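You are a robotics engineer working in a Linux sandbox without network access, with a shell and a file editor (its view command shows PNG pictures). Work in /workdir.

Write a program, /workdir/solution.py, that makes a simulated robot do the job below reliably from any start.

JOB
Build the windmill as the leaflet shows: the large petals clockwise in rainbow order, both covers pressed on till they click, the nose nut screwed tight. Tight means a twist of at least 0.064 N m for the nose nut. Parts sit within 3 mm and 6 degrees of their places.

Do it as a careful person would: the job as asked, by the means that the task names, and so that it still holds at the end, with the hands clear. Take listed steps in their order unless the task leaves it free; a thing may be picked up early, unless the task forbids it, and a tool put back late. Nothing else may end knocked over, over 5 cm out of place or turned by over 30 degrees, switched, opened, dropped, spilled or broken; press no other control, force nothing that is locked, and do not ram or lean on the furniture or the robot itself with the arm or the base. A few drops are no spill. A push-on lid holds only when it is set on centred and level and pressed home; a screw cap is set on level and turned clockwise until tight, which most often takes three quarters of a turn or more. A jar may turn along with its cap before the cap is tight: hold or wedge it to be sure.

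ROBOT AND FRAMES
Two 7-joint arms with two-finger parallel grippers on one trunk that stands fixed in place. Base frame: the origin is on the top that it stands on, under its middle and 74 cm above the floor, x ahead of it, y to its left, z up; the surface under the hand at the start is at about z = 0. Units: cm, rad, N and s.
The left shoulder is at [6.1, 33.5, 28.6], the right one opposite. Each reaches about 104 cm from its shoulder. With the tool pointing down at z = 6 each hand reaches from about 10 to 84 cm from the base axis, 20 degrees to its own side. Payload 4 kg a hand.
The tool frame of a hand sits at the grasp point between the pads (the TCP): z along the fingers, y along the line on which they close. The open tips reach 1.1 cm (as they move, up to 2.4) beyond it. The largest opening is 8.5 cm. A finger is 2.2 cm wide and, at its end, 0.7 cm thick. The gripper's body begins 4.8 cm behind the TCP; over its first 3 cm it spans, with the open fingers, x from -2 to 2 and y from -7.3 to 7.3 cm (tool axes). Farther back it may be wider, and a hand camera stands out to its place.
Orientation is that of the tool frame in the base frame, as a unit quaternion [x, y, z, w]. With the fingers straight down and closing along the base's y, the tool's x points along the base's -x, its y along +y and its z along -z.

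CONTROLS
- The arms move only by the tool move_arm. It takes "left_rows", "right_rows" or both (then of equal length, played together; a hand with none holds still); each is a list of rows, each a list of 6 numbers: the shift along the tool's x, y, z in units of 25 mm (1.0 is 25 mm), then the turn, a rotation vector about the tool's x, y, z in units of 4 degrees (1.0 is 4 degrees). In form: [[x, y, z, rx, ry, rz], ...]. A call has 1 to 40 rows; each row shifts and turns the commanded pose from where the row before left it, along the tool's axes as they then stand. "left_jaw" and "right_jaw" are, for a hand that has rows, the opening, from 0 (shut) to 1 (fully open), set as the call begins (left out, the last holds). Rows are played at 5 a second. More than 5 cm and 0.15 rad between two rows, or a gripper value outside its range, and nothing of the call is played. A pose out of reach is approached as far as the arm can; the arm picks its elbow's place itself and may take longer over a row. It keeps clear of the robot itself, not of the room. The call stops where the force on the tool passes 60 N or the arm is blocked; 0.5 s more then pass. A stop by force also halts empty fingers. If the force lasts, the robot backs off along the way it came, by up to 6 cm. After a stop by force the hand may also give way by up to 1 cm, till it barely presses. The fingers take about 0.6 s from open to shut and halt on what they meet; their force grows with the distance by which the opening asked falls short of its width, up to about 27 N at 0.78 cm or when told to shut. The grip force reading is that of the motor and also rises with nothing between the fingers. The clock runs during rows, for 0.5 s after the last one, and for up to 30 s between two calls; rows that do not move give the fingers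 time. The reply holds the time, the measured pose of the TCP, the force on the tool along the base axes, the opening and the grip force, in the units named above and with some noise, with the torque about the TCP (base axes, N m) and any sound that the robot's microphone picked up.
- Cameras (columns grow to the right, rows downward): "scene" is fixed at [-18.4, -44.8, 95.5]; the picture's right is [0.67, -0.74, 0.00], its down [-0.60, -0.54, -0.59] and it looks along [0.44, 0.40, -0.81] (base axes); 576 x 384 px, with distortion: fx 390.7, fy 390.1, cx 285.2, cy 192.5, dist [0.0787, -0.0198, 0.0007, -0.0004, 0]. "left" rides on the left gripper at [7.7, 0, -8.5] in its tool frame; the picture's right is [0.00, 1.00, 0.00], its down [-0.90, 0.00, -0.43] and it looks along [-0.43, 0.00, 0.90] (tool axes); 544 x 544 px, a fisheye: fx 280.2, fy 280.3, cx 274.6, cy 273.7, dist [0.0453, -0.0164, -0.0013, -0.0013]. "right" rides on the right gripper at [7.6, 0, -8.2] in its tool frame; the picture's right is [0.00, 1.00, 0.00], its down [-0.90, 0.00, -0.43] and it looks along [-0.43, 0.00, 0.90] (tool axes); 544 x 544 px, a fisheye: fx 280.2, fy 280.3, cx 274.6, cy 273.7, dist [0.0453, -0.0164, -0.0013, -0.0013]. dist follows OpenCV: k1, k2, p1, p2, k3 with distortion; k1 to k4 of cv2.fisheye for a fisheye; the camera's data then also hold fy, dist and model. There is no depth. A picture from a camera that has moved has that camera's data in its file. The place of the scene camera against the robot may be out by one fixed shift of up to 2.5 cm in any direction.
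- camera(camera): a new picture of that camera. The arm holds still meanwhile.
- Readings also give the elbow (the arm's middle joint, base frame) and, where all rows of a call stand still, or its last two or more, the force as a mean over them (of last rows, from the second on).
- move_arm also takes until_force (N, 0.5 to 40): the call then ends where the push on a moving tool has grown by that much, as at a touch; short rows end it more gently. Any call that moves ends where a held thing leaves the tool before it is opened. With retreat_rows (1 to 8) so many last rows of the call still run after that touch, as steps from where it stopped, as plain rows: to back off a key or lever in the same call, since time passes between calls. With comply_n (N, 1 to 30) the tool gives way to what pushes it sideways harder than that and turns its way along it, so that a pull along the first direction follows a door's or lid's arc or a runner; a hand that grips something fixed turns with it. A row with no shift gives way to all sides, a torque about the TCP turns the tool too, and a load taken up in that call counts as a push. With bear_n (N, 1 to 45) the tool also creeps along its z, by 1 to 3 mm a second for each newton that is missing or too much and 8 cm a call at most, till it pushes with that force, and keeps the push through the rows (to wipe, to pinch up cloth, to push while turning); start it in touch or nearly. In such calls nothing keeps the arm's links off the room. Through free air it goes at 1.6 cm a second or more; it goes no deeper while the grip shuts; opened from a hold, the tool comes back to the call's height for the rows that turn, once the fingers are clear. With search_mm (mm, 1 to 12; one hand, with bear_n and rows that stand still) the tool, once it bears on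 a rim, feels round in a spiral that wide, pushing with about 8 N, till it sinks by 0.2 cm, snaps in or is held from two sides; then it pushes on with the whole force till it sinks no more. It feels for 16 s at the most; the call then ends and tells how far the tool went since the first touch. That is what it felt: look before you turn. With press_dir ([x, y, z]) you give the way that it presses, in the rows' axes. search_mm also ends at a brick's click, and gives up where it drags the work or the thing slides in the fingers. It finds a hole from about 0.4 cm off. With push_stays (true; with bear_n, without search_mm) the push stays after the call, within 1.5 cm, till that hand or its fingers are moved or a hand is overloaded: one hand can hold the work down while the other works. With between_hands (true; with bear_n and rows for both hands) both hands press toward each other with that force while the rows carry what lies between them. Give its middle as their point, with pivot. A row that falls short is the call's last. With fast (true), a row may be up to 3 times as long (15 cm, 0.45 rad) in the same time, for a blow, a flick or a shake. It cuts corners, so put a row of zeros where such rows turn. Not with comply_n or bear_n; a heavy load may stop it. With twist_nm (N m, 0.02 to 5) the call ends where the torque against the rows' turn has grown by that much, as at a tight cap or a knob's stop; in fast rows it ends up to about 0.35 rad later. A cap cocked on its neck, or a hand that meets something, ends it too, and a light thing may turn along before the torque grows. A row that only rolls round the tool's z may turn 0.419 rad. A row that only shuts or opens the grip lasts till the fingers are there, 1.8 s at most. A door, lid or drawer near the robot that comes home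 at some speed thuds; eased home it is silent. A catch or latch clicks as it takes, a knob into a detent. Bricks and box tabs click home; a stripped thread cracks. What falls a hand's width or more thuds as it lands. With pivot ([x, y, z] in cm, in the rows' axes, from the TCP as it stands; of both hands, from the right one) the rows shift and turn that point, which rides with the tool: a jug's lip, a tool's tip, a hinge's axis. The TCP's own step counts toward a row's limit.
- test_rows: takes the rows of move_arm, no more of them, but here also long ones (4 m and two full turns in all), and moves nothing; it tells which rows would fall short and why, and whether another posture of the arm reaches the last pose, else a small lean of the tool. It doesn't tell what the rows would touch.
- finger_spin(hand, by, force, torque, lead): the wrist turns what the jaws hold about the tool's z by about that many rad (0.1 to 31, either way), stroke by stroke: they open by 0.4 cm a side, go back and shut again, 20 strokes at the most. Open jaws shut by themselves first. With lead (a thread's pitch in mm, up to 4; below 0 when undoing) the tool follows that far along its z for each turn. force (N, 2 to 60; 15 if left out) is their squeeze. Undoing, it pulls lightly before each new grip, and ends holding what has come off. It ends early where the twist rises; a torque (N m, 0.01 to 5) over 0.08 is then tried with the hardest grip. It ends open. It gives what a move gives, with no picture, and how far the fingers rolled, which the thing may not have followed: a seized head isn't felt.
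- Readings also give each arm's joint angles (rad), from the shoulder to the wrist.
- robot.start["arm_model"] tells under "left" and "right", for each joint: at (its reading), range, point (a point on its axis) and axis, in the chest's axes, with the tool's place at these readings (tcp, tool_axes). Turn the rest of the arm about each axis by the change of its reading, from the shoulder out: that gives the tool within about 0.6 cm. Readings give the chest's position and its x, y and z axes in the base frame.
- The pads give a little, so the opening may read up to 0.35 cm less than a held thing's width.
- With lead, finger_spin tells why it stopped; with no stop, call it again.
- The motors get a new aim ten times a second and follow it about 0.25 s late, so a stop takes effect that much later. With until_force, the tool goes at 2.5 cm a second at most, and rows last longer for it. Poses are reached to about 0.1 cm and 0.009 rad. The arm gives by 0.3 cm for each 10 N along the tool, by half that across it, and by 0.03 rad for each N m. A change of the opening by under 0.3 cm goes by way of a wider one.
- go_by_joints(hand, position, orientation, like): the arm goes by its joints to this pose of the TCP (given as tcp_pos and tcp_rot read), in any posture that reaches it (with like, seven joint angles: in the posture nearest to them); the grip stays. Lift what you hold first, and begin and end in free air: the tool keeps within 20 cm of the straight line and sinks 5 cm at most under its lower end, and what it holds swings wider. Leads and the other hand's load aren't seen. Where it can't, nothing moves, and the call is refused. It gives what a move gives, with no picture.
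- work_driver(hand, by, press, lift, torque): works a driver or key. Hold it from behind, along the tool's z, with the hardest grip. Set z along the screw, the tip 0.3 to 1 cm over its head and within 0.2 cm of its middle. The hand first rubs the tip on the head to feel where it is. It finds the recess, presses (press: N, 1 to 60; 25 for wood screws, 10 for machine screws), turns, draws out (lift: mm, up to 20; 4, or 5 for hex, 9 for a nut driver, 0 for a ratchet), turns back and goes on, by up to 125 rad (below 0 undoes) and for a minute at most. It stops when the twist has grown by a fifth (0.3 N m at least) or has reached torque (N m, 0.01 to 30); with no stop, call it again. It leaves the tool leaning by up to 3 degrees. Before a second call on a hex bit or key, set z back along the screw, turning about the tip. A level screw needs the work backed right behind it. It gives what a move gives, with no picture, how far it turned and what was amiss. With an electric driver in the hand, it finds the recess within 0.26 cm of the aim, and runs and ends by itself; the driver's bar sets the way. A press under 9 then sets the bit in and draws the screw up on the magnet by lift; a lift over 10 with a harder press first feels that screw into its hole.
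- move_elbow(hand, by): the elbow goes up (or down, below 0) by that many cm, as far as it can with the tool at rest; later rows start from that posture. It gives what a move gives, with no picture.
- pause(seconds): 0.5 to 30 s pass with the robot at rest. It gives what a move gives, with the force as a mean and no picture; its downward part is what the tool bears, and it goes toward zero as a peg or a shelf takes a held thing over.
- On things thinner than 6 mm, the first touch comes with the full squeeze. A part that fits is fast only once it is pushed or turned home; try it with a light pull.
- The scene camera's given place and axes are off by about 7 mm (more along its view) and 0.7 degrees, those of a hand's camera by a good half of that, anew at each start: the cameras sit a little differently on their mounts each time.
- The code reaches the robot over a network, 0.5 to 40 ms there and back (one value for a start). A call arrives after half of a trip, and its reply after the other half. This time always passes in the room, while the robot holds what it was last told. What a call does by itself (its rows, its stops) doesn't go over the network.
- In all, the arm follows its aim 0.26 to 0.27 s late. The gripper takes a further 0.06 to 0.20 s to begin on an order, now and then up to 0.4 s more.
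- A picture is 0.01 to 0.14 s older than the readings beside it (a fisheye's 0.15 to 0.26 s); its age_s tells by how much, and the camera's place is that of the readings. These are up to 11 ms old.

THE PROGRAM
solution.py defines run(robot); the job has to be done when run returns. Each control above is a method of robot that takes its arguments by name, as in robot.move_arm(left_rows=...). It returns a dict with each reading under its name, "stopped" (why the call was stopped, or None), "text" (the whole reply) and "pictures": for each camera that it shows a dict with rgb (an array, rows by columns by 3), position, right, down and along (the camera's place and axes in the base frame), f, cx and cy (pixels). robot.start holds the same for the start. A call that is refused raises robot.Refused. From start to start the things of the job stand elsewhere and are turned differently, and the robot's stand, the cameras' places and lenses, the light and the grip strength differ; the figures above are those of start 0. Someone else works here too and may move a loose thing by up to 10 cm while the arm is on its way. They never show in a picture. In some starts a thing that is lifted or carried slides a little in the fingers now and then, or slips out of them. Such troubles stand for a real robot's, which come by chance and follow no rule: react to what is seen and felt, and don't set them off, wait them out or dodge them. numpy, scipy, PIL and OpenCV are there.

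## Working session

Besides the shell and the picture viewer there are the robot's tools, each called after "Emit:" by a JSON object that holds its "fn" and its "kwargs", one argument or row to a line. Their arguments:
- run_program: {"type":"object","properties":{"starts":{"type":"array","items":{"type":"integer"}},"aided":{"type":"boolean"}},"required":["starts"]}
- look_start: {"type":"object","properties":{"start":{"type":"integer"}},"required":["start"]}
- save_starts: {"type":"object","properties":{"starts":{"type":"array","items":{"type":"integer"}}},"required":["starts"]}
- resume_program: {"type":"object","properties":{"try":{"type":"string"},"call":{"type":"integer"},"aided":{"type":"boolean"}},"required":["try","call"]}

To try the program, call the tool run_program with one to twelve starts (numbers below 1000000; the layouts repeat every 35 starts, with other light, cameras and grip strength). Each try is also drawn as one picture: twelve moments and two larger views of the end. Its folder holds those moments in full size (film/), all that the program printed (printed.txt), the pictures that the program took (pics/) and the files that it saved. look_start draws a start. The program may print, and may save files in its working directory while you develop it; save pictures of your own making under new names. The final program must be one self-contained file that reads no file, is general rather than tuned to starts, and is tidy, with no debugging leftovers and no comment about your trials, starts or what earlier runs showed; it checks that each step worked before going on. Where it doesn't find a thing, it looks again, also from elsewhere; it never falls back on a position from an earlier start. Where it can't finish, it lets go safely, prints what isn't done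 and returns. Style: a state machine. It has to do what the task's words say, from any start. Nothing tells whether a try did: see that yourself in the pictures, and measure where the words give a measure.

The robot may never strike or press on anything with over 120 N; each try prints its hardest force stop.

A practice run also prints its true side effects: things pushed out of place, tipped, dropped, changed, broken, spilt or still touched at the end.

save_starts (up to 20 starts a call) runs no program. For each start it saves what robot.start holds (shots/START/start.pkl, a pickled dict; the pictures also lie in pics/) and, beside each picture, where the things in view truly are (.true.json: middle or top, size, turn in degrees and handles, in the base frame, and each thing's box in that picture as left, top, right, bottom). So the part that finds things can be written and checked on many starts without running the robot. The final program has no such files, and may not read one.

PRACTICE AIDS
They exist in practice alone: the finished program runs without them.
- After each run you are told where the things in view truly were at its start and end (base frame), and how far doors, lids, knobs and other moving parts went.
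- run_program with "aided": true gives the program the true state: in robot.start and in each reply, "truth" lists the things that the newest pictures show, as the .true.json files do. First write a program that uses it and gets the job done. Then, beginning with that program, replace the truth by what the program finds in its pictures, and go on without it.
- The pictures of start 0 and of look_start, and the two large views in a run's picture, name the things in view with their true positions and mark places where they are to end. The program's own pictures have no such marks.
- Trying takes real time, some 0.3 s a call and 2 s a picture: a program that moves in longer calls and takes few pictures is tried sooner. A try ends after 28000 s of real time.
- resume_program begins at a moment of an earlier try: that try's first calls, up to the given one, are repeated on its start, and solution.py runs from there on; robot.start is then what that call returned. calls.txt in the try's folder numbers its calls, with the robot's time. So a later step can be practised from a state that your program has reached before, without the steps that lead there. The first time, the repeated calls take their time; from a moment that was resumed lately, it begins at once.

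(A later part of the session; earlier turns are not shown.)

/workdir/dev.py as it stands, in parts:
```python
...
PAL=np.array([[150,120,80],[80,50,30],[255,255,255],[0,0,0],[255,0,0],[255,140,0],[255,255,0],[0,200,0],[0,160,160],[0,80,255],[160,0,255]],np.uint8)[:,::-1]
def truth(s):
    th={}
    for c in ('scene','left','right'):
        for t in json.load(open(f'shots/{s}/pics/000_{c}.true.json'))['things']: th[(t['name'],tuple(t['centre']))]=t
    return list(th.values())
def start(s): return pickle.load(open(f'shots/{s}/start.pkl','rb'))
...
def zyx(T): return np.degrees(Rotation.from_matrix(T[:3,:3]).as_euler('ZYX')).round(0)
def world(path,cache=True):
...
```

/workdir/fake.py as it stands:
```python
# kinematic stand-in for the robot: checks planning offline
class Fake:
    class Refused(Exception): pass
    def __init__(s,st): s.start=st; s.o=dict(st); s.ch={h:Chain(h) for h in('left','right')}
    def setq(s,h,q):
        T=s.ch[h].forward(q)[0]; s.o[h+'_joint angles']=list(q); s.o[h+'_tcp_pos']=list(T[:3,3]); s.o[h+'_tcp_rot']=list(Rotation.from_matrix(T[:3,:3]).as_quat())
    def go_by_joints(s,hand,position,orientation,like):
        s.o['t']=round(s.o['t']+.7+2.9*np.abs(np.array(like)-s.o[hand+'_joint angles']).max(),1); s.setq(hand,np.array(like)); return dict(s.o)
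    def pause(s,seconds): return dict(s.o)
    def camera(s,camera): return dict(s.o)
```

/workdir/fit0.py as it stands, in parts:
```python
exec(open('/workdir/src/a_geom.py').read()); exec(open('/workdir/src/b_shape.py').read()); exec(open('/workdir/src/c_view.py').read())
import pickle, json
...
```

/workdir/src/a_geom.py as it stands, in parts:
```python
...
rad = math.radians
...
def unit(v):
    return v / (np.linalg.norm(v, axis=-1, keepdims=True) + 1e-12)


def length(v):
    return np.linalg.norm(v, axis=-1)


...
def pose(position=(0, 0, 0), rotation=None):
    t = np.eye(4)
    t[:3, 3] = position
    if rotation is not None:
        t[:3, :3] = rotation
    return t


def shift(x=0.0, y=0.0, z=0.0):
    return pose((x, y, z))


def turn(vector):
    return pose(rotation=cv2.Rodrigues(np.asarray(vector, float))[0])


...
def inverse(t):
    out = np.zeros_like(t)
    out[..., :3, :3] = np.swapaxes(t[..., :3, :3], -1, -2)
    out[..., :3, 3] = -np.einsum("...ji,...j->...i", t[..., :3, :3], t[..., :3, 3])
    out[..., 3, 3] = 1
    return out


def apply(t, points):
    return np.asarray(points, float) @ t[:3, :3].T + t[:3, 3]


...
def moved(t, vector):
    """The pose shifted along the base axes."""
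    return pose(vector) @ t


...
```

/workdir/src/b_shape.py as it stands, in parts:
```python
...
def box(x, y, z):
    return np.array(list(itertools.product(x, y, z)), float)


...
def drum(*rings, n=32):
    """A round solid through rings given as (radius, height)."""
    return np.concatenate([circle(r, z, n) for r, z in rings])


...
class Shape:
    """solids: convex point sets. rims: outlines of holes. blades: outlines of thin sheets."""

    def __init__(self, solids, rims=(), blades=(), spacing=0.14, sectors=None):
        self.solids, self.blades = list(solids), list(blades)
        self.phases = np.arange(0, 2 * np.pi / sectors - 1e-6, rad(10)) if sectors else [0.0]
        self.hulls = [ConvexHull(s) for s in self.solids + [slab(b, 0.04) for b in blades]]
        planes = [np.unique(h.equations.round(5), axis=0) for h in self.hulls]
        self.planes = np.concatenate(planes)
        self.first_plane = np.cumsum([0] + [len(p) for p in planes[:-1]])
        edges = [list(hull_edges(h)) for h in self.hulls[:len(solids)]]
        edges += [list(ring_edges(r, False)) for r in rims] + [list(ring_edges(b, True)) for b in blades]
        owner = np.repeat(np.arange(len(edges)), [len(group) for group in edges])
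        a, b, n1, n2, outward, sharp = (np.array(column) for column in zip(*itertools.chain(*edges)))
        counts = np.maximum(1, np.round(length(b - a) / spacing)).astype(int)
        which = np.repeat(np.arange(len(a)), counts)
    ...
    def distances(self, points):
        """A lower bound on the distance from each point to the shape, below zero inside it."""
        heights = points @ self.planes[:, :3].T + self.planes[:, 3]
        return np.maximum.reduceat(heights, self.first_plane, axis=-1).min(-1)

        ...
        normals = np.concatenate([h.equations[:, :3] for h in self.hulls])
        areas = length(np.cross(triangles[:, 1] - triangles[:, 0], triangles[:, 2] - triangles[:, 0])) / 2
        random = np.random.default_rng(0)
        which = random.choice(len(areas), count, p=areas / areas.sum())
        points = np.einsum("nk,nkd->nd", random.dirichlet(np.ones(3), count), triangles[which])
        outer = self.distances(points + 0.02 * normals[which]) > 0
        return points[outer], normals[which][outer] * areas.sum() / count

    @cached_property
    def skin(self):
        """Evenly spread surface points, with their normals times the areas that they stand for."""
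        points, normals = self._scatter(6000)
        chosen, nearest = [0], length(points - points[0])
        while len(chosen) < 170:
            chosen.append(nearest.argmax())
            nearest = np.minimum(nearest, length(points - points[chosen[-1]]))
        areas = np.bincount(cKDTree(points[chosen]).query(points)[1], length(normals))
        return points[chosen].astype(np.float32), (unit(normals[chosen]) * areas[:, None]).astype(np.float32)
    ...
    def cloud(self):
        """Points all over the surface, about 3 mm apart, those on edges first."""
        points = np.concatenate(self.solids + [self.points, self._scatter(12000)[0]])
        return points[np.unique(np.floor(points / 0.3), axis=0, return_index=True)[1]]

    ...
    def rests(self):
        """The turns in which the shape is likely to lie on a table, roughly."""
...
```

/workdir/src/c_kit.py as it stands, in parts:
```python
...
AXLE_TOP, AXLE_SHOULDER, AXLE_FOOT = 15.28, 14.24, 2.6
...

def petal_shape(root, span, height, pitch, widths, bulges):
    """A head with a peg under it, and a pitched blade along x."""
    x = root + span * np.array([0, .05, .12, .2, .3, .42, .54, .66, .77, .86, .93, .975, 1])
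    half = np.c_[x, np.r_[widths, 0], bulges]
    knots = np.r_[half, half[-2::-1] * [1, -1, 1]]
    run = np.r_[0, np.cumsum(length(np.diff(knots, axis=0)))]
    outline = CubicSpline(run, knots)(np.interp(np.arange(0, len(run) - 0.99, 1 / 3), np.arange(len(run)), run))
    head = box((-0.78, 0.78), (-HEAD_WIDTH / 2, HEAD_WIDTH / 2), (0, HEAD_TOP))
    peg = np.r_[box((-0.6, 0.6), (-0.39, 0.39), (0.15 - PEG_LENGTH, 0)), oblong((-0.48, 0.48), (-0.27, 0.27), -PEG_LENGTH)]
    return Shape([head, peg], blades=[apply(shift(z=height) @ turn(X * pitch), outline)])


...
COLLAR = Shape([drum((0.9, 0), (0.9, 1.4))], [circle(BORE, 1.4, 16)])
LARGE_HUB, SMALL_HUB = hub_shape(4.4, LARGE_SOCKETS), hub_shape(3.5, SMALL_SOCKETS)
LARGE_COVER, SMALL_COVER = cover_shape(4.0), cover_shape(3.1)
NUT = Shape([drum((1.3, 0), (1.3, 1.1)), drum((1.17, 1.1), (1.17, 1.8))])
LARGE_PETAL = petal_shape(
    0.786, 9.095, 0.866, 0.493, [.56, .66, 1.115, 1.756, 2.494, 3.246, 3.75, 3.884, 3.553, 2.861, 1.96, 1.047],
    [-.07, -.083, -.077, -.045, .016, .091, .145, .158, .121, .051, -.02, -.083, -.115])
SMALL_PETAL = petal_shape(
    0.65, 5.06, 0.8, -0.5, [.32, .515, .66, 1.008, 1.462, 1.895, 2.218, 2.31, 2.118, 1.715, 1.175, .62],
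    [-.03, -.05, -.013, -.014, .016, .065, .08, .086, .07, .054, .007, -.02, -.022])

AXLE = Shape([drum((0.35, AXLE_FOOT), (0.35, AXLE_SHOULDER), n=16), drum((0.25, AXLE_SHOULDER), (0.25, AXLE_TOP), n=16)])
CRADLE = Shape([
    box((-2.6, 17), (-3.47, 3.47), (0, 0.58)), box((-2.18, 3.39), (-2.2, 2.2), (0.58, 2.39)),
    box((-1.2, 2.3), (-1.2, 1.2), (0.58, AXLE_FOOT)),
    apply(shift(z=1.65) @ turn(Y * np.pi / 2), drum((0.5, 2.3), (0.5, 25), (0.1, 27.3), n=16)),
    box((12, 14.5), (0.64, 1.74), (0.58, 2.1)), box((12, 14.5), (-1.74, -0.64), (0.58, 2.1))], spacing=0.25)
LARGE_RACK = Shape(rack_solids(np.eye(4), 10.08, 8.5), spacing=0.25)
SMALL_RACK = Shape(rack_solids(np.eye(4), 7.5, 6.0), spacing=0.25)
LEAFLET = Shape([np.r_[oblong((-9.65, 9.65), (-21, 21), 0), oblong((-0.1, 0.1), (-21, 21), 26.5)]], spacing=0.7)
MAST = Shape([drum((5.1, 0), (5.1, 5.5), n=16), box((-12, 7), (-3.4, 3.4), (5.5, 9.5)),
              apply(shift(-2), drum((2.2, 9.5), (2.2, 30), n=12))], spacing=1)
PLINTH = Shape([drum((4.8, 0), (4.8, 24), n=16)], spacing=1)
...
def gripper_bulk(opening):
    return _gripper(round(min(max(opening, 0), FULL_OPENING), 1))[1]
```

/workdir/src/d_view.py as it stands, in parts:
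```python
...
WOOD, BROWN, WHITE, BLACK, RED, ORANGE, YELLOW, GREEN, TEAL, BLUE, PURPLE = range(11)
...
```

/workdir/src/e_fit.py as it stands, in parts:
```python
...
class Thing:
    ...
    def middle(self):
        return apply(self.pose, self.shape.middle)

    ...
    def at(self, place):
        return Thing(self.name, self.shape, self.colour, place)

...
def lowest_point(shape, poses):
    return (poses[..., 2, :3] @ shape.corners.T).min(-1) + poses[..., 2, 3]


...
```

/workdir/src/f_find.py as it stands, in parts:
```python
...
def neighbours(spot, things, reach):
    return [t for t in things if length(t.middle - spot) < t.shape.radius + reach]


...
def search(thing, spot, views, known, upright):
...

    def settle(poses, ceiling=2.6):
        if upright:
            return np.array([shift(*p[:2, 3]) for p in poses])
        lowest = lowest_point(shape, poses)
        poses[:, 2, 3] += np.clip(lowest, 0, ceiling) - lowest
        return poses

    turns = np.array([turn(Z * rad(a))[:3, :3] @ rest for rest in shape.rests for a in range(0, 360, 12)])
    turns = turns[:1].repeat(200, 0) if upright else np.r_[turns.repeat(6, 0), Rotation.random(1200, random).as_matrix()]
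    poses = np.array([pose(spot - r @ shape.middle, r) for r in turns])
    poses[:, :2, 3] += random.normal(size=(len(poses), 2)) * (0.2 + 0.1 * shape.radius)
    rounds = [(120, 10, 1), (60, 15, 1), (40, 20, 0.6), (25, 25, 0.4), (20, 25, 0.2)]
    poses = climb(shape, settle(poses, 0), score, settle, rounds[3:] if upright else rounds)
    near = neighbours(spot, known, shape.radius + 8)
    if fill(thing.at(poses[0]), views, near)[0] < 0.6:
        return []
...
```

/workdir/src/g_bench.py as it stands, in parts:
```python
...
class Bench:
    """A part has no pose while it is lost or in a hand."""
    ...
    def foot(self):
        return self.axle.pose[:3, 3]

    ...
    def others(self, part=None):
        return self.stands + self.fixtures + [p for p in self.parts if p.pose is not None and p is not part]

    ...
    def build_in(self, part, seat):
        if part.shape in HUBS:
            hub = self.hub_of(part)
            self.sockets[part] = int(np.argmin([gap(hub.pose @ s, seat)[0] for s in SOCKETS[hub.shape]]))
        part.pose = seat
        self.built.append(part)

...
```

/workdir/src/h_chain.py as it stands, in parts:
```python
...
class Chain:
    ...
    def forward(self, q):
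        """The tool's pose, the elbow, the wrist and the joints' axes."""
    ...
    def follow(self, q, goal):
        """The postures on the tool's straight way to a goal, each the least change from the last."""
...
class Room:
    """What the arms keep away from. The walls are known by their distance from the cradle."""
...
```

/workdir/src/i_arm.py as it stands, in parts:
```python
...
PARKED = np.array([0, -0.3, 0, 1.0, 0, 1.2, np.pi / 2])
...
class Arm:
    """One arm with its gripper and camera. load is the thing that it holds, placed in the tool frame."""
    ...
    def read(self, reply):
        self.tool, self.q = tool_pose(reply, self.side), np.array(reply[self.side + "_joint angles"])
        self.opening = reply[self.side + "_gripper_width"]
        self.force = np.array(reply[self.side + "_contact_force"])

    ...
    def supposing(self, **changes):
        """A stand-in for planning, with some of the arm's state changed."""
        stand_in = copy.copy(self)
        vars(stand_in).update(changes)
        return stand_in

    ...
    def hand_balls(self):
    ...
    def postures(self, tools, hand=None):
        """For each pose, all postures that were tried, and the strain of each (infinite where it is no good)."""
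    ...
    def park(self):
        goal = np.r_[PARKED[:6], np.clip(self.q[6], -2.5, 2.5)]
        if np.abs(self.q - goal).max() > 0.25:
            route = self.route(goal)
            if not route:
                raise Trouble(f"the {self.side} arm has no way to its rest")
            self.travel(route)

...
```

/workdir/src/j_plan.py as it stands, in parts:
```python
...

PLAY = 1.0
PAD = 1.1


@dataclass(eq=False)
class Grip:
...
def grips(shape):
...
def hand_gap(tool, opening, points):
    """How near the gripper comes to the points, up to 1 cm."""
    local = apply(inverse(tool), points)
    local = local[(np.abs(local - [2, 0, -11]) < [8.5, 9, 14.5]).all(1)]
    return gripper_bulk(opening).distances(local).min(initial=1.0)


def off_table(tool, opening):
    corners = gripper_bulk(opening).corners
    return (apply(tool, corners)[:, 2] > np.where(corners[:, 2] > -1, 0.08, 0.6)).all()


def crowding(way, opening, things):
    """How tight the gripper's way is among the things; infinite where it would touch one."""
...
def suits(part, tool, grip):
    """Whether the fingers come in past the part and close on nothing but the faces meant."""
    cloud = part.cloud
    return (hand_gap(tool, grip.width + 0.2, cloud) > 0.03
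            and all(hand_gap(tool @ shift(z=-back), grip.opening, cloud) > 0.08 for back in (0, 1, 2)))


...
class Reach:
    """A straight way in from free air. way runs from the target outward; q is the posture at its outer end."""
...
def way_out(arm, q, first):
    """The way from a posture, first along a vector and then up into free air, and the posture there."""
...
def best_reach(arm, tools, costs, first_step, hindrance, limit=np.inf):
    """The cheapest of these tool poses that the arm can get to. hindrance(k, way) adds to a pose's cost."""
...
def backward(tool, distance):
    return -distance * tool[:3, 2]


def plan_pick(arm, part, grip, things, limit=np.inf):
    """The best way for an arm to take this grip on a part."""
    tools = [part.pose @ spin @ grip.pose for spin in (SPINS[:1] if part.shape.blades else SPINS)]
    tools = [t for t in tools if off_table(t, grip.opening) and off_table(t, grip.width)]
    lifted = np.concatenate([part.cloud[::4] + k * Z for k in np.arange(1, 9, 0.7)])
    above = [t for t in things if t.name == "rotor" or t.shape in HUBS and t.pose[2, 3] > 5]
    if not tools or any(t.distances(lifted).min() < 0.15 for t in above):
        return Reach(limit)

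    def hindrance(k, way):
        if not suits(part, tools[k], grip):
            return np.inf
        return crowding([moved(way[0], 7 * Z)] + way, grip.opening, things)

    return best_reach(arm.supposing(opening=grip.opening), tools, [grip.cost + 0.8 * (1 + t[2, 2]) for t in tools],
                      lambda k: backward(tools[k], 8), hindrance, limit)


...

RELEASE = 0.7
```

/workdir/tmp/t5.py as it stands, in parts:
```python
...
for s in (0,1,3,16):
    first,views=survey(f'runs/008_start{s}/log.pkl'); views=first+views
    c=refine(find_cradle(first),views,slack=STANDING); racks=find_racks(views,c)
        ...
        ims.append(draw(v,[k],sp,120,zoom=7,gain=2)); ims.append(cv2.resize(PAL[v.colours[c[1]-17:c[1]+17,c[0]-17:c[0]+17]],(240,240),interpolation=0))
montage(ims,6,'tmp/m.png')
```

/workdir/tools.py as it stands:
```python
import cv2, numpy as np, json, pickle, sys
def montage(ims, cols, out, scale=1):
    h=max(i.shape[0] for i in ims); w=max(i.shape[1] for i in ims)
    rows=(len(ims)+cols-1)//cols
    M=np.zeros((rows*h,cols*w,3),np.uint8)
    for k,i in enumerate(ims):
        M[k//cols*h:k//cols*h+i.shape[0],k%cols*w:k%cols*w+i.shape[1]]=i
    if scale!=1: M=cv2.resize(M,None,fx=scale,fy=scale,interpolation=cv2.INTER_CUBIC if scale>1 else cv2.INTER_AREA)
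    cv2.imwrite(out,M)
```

```bash
cd /workdir && python3 - <<'E'
p='src/b_shape.py'; s=open(p).read()
a=s.index("    @cached_property\n    def rests(self):")
s=s[:a].rstrip()+"\n"
s=s.replace('''    """solids: convex point sets. rims: outlines of holes. blades: outlines of thin sheets."""

    def __init__(self, solids, rims=(), blades=(), spacing=0.14, sectors=None):
''','''    """solids: convex point sets. rims: outlines of holes. blades: outlines of thin sheets.

    sectors: how often it repeats round its axis. rests: pitch and roll, in degrees, as it lies on a table."""

    def __init__(self, solids, rims=(), blades=(), spacing=0.14, sectors=None, rests=((0, 0), (0, 90), (0, 180))):
        self.rests = [turn(Y * rad(pitch)) @ turn(X * rad(roll)) for pitch, roll in rests]
''')
open(p,'w').write(s)
p='src/c_kit.py'; s=open(p).read()
s=s.replace("def petal_shape(root, span, height, pitch, widths, bulges):","def petal_shape(root, span, height, pitch, widths, bulges, rests):")
s=s.replace("@ turn(X * pitch), outline)])","@ turn(X * pitch), outline)], rests=rests)")
s=s.replace("-.02, -.083, -.115])","-.02, -.083, -.115],\n    [(12, -37), (5, 152), (-23, 90), (-25, -115)])")
s=s.replace(".007, -.02, -.022])",".007, -.02, -.022],\n    [(-13, 81), (-15, 147), (-19, -90), (0, -168), (0, -132), (10, 35)])")
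s=s.replace("MAST = Shape(","ROTOR = Shape([drum((13.3, 4.7), (13.3, 9.0)), drum((8.2, 9.0), (8.2, AXLE_TOP))], spacing=0.4)\nMAST = Shape(")
open(p,'w').write(s)
p='src/f_find.py'; s=open(p).read()
s=s.replace("[turn(Z * rad(a))[:3, :3] @ rest for rest","[(turn(Z * rad(a)) @ rest)[:3, :3] for rest")
open(p,'w').write(s)

p='src/j_plan.py'; s=open(p).read()
s=s.replace("PLAY = 1.0\nPAD = 1.1\n","PAD = 1.1\nPLAY, RELEASE = 1.0, 0.7\nPASSING_COST = 12\n").replace("\n\nRELEASE = 0.7\n","")
a=s.index("def plan_pick(")
s=s[:a]+'''def spins_of(shape):
    return SPINS[:1] if shape.blades else SPINS


def plan_pick(arm, part, grip, things, limit=np.inf):
    """The best way for an arm to take this grip on a part."""
    tools = [part.pose @ spin @ grip.pose for spin in spins_of(part.shape)]
    tools = [t for t in tools if off_table(t, grip.opening) and off_table(t, grip.width)]

    def hindrance(k, way):
        return crowding([way[0] @ shift(z=0.01), moved(way[0], 7 * Z)], grip.width, things) / 4 + crowding(way, grip.opening, things) if suits(part, tools[k], grip) else np.inf

    return best_reach(arm.supposing(opening=grip.opening), tools, [grip.cost + 0.8 * (1 + t[2, 2]) for t in tools],
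                      lambda k: backward(tools[k], 8), hindrance, limit)


def plan_fit(arm, load, width, seats, things, costs=0.0):
    """The best way to bring a load straight down into one of the seats, and the empty hand back out."""
    tools = [seat @ inverse(load.pose) for seat in seats]
    costs = costs + np.array([0 if off_table(t, width + RELEASE) else np.inf for t in tools])
    rise = AXLE_TOP + 3 - seats[0][2, 3] if load.shape in LEVELS and seats[0][2, 3] > 2 else 6

    def hindrance(k, way):
        way_back = [tools[k], moved(tools[k], backward(tools[k], 8))]
        return (crowding(way, width, things) + crowding(way_back, width + RELEASE, things)) / 2

    return best_reach(arm.supposing(opening=width, load=load), tools, costs, lambda k: rise * Z, hindrance)


def is_covered(part, things):
    """Whether the windmill's petals are in the way of lifting a part straight up."""
    lifted = np.concatenate([part.cloud[::4] + k * Z for k in np.arange(1, 9, 0.3)])
    above = [t for t in things if t.shape is ROTOR or t.shape in HUBS and t.pose[2, 3] > 5]
    return any(t.distances(lifted).min() < 0.15 for t in neighbours(part.middle, above, part.shape.radius + 6))


def partners(load, width):
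    """The fitting grips that a second hand can take on a load: (cost, grip, its pose in the first hand's frame)."""
    found = []
    closed, opened = (gripper_bulk(w).cloud for w in (width, width + PLAY))
    for grip, spin in itertools.product(grips(load.shape), spins_of(load.shape)[::3]):
        tool = load.pose @ spin @ grip.pose
        if grip.fitting and tool[2, 2] < 0.1 and grip.cost < 1.2:
            least = min([hand_gap(tool @ shift(z=-back), grip.opening, closed) for back in (0, 1.5, 3, 6)]
                        + [hand_gap(tool, grip.width, opened - back * Z) for back in (0, 1.5, 3, 6)])
            if least > 0.25 and suits(load, tool, grip):
                found.append((2 * grip.cost + 4 * (1 - least) + abs(tool[2, 2] + 0.6), grip, tool))
    return sorted(found, key=lambda entry: entry[0])


def plan_take(arms, part, bench, things, fitted):
    """The best arm, grip and way to pick a part up, as (arm, grip, reach). fitted: it is to be built in next."""
    best, lowest = None, np.inf
    for grip, arm in itertools.product(sorted(grips(part.shape), key=lambda g: (not g.fitting, g.cost)), arms):
        idle = arm.supposing(other=arm.other.supposing(q=PARKED))
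        load, later = part.at(inverse(grip.pose)), 0.0 if grip.fitting or not fitted else PASSING_COST
        reach = plan_pick(idle, part, grip, things, lowest - later)
        if reach.way and fitted:
            later = plan_fit(idle, load, grip.width, bench.seats(part), things).cost if grip.fitting else np.inf
            if np.isinf(later):
                later = PASSING_COST + min([cost for cost, _, _ in partners(load, grip.width)], default=50)
        if reach.way and reach.cost + later < lowest:
            best, lowest = (arm, grip, reach), reach.cost + later
    return best


def resting_places(part, bench, near):
    """Poses on free stretches of the table, well away from the windmill, with their costs."""
    shape = part.shape
    spots = box(np.arange(14, 62, 3), bench.foot[1] + np.arange(-51, 52, 3), [1])
    room = np.min([thing.distances(spots) - 4 * (thing.shape in (LEAFLET, PLINTH, MAST)) for thing in bench.others(part)], 0)
    room = np.minimum(room, length(spots[:, :2] - bench.foot[:2]) - 18) - shape.radius
    costs = 0.08 * length(spots - near) + np.maximum(4.5 - room, 0) + np.where(room > 1.5, 0, np.inf)
    seats, totals = [], []
    for k in np.argsort(costs)[:6]:
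        for (order, rest), spin in itertools.product(enumerate(shape.rests), SPINS[::2]):
            seat = spin @ rest
            seats.append(moved(seat, [*(spots[k] - apply(seat, shape.middle))[:2], -lowest_point(shape, seat)]))
            totals.append(costs[k] + 8 * (order > 0))
    return seats, np.array(totals)


def plan_pass(giver, tool_in_giver, grip):
    """Where two hands can meet: (the giver's posture, the taker's reach), or None."""
    taker, random = giver.other, np.random.default_rng(4)
    theirs = backward(tool_in_giver, 1)
    side = unit(-Z - theirs) * giver.chain.sign
    up = unit(theirs - Z + 0.01 * np.cross(side, [0.6, 0.8, 0]))
    meeting = pose(giver.load.middle, np.array([np.cross(side, up), side, up]).T)
    angles = random.normal(size=(500, 3)) * [0.45, 0.5, 0.2]
    places = [pose(random.uniform([20, -32, 10], [58, 32, 26]), r) for r in Rotation.from_euler("ZYX", angles).as_matrix()]
    tools = np.array(places) @ inverse(meeting)
    ready = taker.supposing(opening=grip.opening, other=giver.supposing(q=PARKED))
    q, strain = giver.postures(tools, giver.hand_balls())
    total = strain.min(1) + ready.postures(tools @ tool_in_giver, ready.hand_balls())[1].min(1)
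    total += np.array([0.15 * p[2, 3] + 3 * (length(p[:2, 3] - giver.room.axle[:2]) < 20) for p in places])
    for k in np.argsort(total)[:12]:
        posture, target = q[k, strain[k].argmin()], tools[k] @ tool_in_giver
        if np.isfinite(total[k]):
            waiting = giver.supposing(q=posture)
            reach = best_reach(ready.supposing(other=waiting), [target], [0], lambda _: backward(target, 11), lambda *_: 0)
            if reach.way:
                there = taker.supposing(q=taker.chain.follow(reach.q, target)[-1], opening=grip.width)
                if way_out(giver.supposing(other=there, load=None), posture, backward(tools[k], 11))[0]:
                    return posture, reach
    return None
'''
open(p,'w').write(s)
E
cat > tmp/t6.py <<'E'
exec(open('dev.py').read())
for s in map(int,sys.argv[1:]):
    t0=time.time(); b,L,Rt,room=world(f'runs/008_start{s}/log.pkl'); tr=truth(s)
    print(s,'%.1f'%(time.time()-t0),[(p.name,None if p.pose is None else round(min(length(np.array(t['centre'])-p.middle) for t in tr),1)) for p in b.parts if p.pose is None or min(length(np.array(t['centre'])-p.middle) for t in tr)>.25])
    for a in (L,Rt): a.park()
    rotor=Thing('rotor',ROTOR,None,b.axle.pose)
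    for part in b.parts[3:]:
        t0=time.time()
        if length(part.middle[:2]-b.foot[:2])>30: continue
        th=b.others(part)+[rotor]
        if is_covered(part,th) or not plan_take((L,Rt),part,b,th,False):
            pl=plan_take((L,Rt),part,b,b.others(part),False)
            if not pl: print('   CANNOT MOVE',part.name); continue
            a,g,r=pl; seats,costs=resting_places(part,b,part.middle)
            f=plan_fit(a,part.at(inverse(g.pose)),g.width,seats,b.others(part),costs)
            print('   aside',part.name,part.middle[:2].round(),a.side,grips(part.shape).index(g),'%.1f %.1f'%(r.cost,f.cost),seats[f.choice][:2,3].round(),zyx(seats[f.choice]),'%.1fs'%(time.time()-t0)); part.pose=seats[f.choice]
    for part in b.parts:
        t0=time.time(); pl=plan_take((L,Rt),part,b,b.others(part),True); x=''
        if not pl: print('   NO PLAN',part.name)
        else:
            a,g,r=pl; load=part.at(inverse(g.pose))
            f=plan_fit(a,load,g.width,b.seats(part),b.others(part)) if g.fitting else Reach(np.inf)
            if not f.way:
                ps=partners(load,g.width); x=[(round(c,1),grips(part.shape).index(gg)) for c,gg,_ in ps[:3]]
                pp=plan_pass(a.supposing(load=load,opening=g.width),ps[0][2],ps[0][1]) if ps else None
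                x=x,pp and (a.chain.forward(pp[0])[0][:3,3].round(),pp[0].round(1),pp[1].q.round(1))
            print('  ',part.name,'r=%.0f'%length(part.middle[:2]-b.foot[:2]),a.side,grips(part.shape).index(g),'%.1f %.1f'%(r.cost,f.cost),x,'%.1fs'%(time.time()-t0))
        b.build_in(part,b.seats(part)[0]); room.rotor_top=max(p.cloud[:,2].max() for p in b.built)*(len(b.built)>2)
E
python3 tmp/t6.py 0 1 2>&1 | sed 's/np.float64//g;s/array//g'
```

```text
0 0.2 []
   aside blue petal [ 30. -18.] left 9 0.4 2.7 [ 39. -42.] [  0.  12. -37.] 0.4s
   CANNOT MOVE purple petal
   aside small petal 1 [ 42. -14.] left 33 1.1 3.4 [ 27. -47.] [-30. -13.  81.] 0.6s
   collar r=10 left 3 1.2 2.5  17.0s
   large hub r=39 right 2 1.0 0.3  2.7s
   red petal r=13 right 0 0.5 2.3  3.3s
   orange petal r=28 right 3 4.4 2.9  1.2s
   yellow petal r=25 left 9 1.9 3.6  1.5s
   green petal r=32 left 14 1.0 3.1  1.5s
   blue petal r=40 right 14 1.3 3.1  1.4s
   NO PLAN purple petal
   large cover r=51 right 3 1.4 2.3  19.3s
   small hub r=42 left 2 1.0 0.3  1.2s
   small petal 1 r=45 right 34 0.9 inf ([((0.2), 0), ((0.2), 9), ((1.1), 5)], (([ 51., -28.,  13.]), ([-0.5,  1. , -0. ,  1.6, -1. ,  1.4,  0.8]), ([ 0.5,  0.8,  0. ,  1.4, -1.1,  0.9, -0.4]))) 4.9s
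   small petal 2 r=24 right 34 0.9 inf ([((0.2), 0), ((0.2), 9), ((1.1), 5)], (([ 51., -28.,  13.]), ([-0.5,  1. , -0. ,  1.6, -1. ,  1.4,  0.8]), ([ 0.5,  0.8,  0. ,  1.4, -1.1,  0.9, -0.4]))) 1.2s
   small petal 3 r=38 right 32 1.0 inf ([((0.1), 0), ((0.1), 9), ((1.2), 5)], (([ 42., -33.,  13.]), ([-0.7,  0.9, -0. ,  1.9, -0.8,  1.3,  1.7]), ([ 1.1,  0.7,  0.3,  2.1, -2.6,  0.8,  1.5]))) 3.7s
   small cover r=34 left 1 0.6 1.1  7.9s
   nose nut r=30 right 0 0.3 1.6  2.0s
1 16.6 []
   aside blue petal [ 30. -19.] right 0 0.9 3.1 [ 45. -41.] [-150.   12.  -37.] 0.3s
   aside small petal 1 [ 49. -19.] left 14 2.9 9.3 [ 59. -15.] [-90.  10.  35.] 1.9s
   aside small petal 2 [25. -5.] right 31 1.0 2.6 [31. 21.] [150. -13.  81.] 0.5s
   collar r=14 right 2 0.9 2.7  13.0s
   large hub r=46 right 2 1.1 0.3  2.5s
   red petal r=15 left 9 0.5 2.3  2.5s
   orange petal r=34 right 9 1.5 3.8  0.5s
   yellow petal r=24 left 9 0.8 3.7  1.0s
   green petal r=39 left 14 1.0 3.1  1.8s
   blue petal r=37 right 14 1.0 3.4  1.0s
   purple petal r=30 right 9 0.4 5.2  1.3s
   large cover r=54 left 2 1.5 2.2  17.2s
   small hub r=48 right 0 0.2 0.3  0.6s
   small petal 1 r=27 left 9 1.4 2.0  2.0s
   small petal 2 r=30 right 33 1.3 inf ([((0.1), 0), ((0.1), 9), ((1.2), 5)], (([ 50., -28.,  13.]), ([-0.5,  1. , -0. ,  1.7, -1. ,  1.4, -2.1]), ([ 0.5,  0.8,  0. ,  1.4, -1.1,  0.9,  0.2]))) 3.9s
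   small petal 3 r=33 left 34 0.9 inf ([((0.2), 0), ((0.2), 9), ((1.1), 5)], (([ 52., -24.,  14.]), ([ 0.6,  0.9,  0. ,  1.3, -1.1,  0.8, -2.7]), ([-0.6,  1. ,  0.1,  1.5, -0.8,  1.7, -1.5]))) 6.1s
   small cover r=42 right 1 0.5 1.2  6.3s
   nose nut r=29 right 0 0.4 1.6  2.0s
```

```bash
cd /workdir && sed -i 's/, (0, -132), (10, 35)\])/, (0, -132)])/' src/c_kit.py && cat >> dev.py <<'E'
AX={0:(34,-3),1:(34,-8),2:(34,-13),3:(29,22),4:(34,17),5:(34,-3),6:(34,-3),7:(29,2),8:(34,-8),9:(34,-23),10:(34,-3),11:(34,-13),12:(34,-3),13:(34,7),14:(29,2),15:(34,17),16:(34,17),17:(29,-18),18:(34,17),19:(34,-13),20:(34,7),21:(34,-3),22:(34,-18),23:(34,17),24:(34,-3)}
def true_world(s):
    exec(open('/workdir/fake.py').read(),globals())
    R=Fake(start(s)); room=Room(); L,Rt=Arm(R,'left',room),Arm(R,'right',room); L.other,Rt.other=Rt,L
    b=Bench(); A=shift(*AX[s])
    b.fixtures=[Thing('cradle',CRADLE,None,A),Thing('axle',AXLE,None,A),Thing('leaflet',LEAFLET,None,A@shift(30,28)),Thing('rack',LARGE_RACK,BROWN,A@shift(-.5,19)),Thing('rack',LARGE_RACK,BROWN,A@shift(-.5,-19)),Thing('rack',SMALL_RACK,BROWN,A@shift(14.5,-17)@turn(Z*np.pi/2))]
    b.axle,b.leaflet=b.fixtures[1:3]; room.axle=b.foot; room.leaflet=b.leaflet.pose
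    sh={'axle collar':COLLAR,'large hub':LARGE_HUB,'large petal':LARGE_PETAL,'small hub':SMALL_HUB,'small petal':SMALL_PETAL,'large hub cover':LARGE_COVER,'small hub cover':SMALL_COVER,'nose nut':NUT}
    odd=[]
    for t in truth(s):
        if t['name'] not in sh: continue
        S=sh[t['name']]; T=turn(Z*rad(t['yaw']))
        if S.blades:
            if abs(t['tilt']-(38.5 if S is LARGE_PETAL else 81))<1.6: T=T@S.rests[0]
            elif t['tilt']<5: T=T@turn(Y*rad(t['tilt']))
            else: odd.append((t['name'],t['tilt'])); continue
        T=moved(T,np.array(t['centre'])-apply(T,S.middle))
        if not S.blades: T[2,3]=0
        next(p for p in b.parts if p.shape is S and p.pose is None).pose=T
    for a in (L,Rt): a.park()
    return b,L,Rt,room,odd
E
cat > tmp/t7.py <<'E'
exec(open('dev.py').read())
for s in map(int,sys.argv[1:]):
    b,L,Rt,room,odd=true_world(s); out=[]
    for part in b.loose:
        pl=plan_take((L,Rt),part,b,b.others(part),False)
        if not pl or pl[2].cost>4.5 or part.shape is LARGE_PETAL and not pl[1].fitting: out.append((part.name[:9] if part.shape is not LARGE_PETAL else 'L',*part.pose[:2,3].round().tolist(),int(zyx(part.pose)[0]),pl and (grips(part.shape).index(pl[1]),round(float(pl[2].cost),1))))
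    print(s,len(b.loose),odd,out,flush=True)
E
(python3 tmp/t7.py $(seq 0 12) > tmp/o1 2>&1 & python3 tmp/t7.py $(seq 13 24) > tmp/o2 2>&1; wait); cat tmp/o1 tmp/o2
```

```text
0 14 [('large petal', 27)] [('L', 17.0, 1.0, 80, None)]
1 14 [('small petal', 28)] []
2 14 [('large petal', 17)] []
3 14 [('large petal', 12)] [('L', 21.0, 45.0, 145, None)]
4 15 [] []
5 13 [('large petal', 27), ('small petal', 48)] [('L', 46.0, 16.0, 96, None)]
6 12 [('large petal', 16), ('large petal', 26), ('large petal', 14)] []
7 13 [('large petal', 10), ('large petal', 16)] [('small pet', 54.0, -7.0, -35, None)]
8 13 [('large petal', 14), ('large petal', 14)] []
9 13 [('large petal', 17), ('small petal', 57)] [('L', 25.0, -39.0, -150, None), ('small pet', 56.0, -30.0, -28, None)]
10 14 [('large petal', 36)] []
11 15 [] []
12 13 [('large petal', 14), ('small petal', 20)] []
13 13 [('large petal', 12), ('large petal', 12)] [('L', 43.0, 44.0, -90, None)]
14 15 [] [('L', 20.0, -17.0, -90, (35, 1.3))]
15 14 [('large petal', 11)] [('L', 57.0, 9.0, -65, None), ('L', 24.0, 40.0, -168, None)]
16 14 [('large petal', 14)] []
17 14 [('small petal', 20)] [('L', 18.0, -14.0, 177, (12, 6.1))]
18 15 [] []
19 15 [] [('small pet', 55.0, -39.0, -75, None)]
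20 14 [('large petal', 12)] [('L', 44.0, 46.0, -92, None), ('L', 2.0, 22.0, 3, (8, 4.5))]
21 14 [('large petal', 12)] [('L', 44.0, 11.0, -92, None)]
22 13 [('large petal', 15), ('large petal', 17)] []
23 15 [] []
24 13 [('large petal', 17), ('small petal', 34)] []
```

```bash
cd /workdir && cat >> dev.py <<'E'
def sketch(b,part,half=22,k=8,tool=None,opening=2):
    im=np.full((2*half*k,2*half*k,3),(90,130,160),np.uint8); c=part.middle
    def px(p): return np.round(np.c_[c[1]-p[:,1]+half,c[0]-p[:,0]+half]*k).astype(np.int32)
    for t in sorted(b.others(),key=lambda t:t.middle[2]):
        col=(120,120,120) if t.colour is None else tuple(map(int,PAL[t.colour]))
        if t is part: col=(255,0,255)
        for sld in t.shape.solids+t.shape.blades:
            h=cv2.convexHull(px(apply(t.pose,sld))); cv2.fillPoly(im,[h],col); cv2.polylines(im,[h],True,(0,0,0))
    if tool is not None:
        for sld in gripper_bulk(opening).solids: cv2.polylines(im,[cv2.convexHull(px(apply(tool,sld)))],True,(255,255,0))
    return im
E
cat > tmp/t8.py <<'E'
exec(open('dev.py').read())
ims=[]
for s,xy in [(0,(17,1)),(3,(21,45)),(5,(46,16)),(7,(54,-7)),(9,(25,-39)),(9,(56,-30)),(13,(43,44)),(14,(20,-17)),(15,(57,9)),(15,(24,40)),(19,(55,-39)),(20,(44,46)),(21,(44,11))]:
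    b,L,Rt,room,odd=true_world(s); part=min(b.loose,key=lambda p:length(p.pose[:2,3]-xy)); why=[]
    for gi,g in enumerate(grips(part.shape)):
        T=part.pose@g.pose
        if not(off_table(T,g.opening) and off_table(T,g.width)) or not suits(part,T,g): continue
        blk=[t.name[:4] for t in b.others(part) if np.isinf(crowding([T,T@shift(z=-8)],g.opening,[t]))]
        ik=''.join(a.side[0] for a in (L,Rt) if np.isfinite(a.postures([T])[1]).any())
        why.append(f"{gi}:{'+'.join(blk)}/{ik}")
    print(s,xy,' '.join(why))
    g=grips(part.shape)[0 if part.shape is LARGE_PETAL else 34]
    im=sketch(b,part,tool=part.pose@g.pose); cv2.putText(im,str(s),(5,20),0,.7,(255,255,255),2); ims.append(im)
montage(ims,5,'tmp/m.png')
E
python3 tmp/t8.py
```

```text
0 (17, 1) 0:mast/r 1:mast/r 2:/r 3:/ 5:mast/ 6:mast/ 7:mast/l 8:mast/l 9:mast/r 10:mast/ 11:mast/ 12:mast/l 13:mast/l 14:mast/r 15:/r 16:/
3 (21, 45) 0:plin+rack/ 1:plin+rack/ 2:plin+rack/ 3:plin+rack/ 5:plin+rack/ 6:rack/r 7:rack/r 8:rack/ 9:plin+rack/ 10:plin+rack/ 11:plin+rack/r 12:rack/r 13:rack/ 14:plin+rack/ 15:plin+rack/ 16:rack/
5 (46, 16) 0:rack/r 1:rack/r 2:rack/r 3:rack/ 5:rack/lr 6:rack/lr 7:rack/lr 8:rack/ 9:rack/r 10:rack/lr 11:rack/lr 12:rack/lr 13:rack/ 14:rack/r 15:rack/r 16:rack/
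7 (54, -7) 27:crad+leaf/ 28:crad+leaf/ 29:leaf/ 30:leaf/ 31:leaf/ 32:leaf/ 33:/ 34:/ 35:/ 36:/ 37:/ 38:/ 39:/ 40:/
9 (25, -39) 0:rack/r 1:rack/r 2:rack/r 3:rack/r 5:rack/r 6:rack/r 7:rack/r 8:rack/r 9:rack/r 10:rack/r 11:rack/r 12:rack/r 13:rack/r 14:rack/r 15:rack/r 16:rack/r
9 (56, -30) 27:crad+leaf/lr 28:crad+leaf/lr 29:crad+leaf/lr 30:leaf/ 31:leaf/ 32:leaf/ 33:leaf/ 34:/ 35:/ 36:/ 37:/ 38:/ 39:/ 40:/
13 (43, 44) 0:leaf/ 1:leaf/ 2:leaf/ 3:leaf/ 5:leaf/ 6:leaf/ 7:/ 8:/l 9:leaf/ 10:leaf/ 11:leaf/ 12:leaf/ 13:/l 14:leaf/ 15:leaf/ 16:leaf/
14 (20, -17) 0:/l 1:/l 2:/l 3:/ 5:/lr 6:/lr 7:/lr 8:/lr 9:/l 10:/lr 11:/lr 12:/lr 13:/lr 14:/l 15:/l 16:/ 24:rack/lr 25:rack/lr 26:rack/lr 27:rack/lr 28:rack/lr 29:rack/lr 34:/r 35:/r
15 (57, 9) 0:/ 1:/ 2:/ 3:/ 5:/ 6:leaf/ 7:leaf/ 8:leaf/ 9:/ 10:/ 11:leaf/ 12:leaf/ 13:leaf/ 14:/ 15:/ 16:/
15 (24, 40) 0:rack/r 1:rack/r 2:rack/r 3:plin+rack/ 5:rack/lr 6:rack/lr 7:rack/lr 8:rack/l 9:rack/r 10:rack/lr 11:rack/lr 12:rack/lr 13:rack/l 14:rack/r 15:plin+rack/r 16:plin+rack/
19 (55, -39) 27:/r 28:/r 29:/r 30:/r 31:/r 32:/ 33:/ 34:/ 35:/ 36:/ 37:/ 38:/ 39:/ 40:/
20 (44, 46) 0:leaf/ 1:leaf/ 2:leaf/ 3:leaf/ 5:leaf/ 6:leaf/ 7:/ 8:/ 9:leaf/ 10:leaf/ 11:leaf/ 12:leaf/ 13:/ 14:leaf/ 15:leaf/ 16:leaf/
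21 (44, 11) 0:leaf/ 1:leaf/ 2:leaf/r 3:leaf/r 5:leaf/ 6:leaf/ 7:leaf/ 8:/ 9:leaf/ 10:leaf/ 11:leaf/ 12:leaf/ 13:leaf/ 14:leaf/ 15:leaf/r 16:crad/r
```

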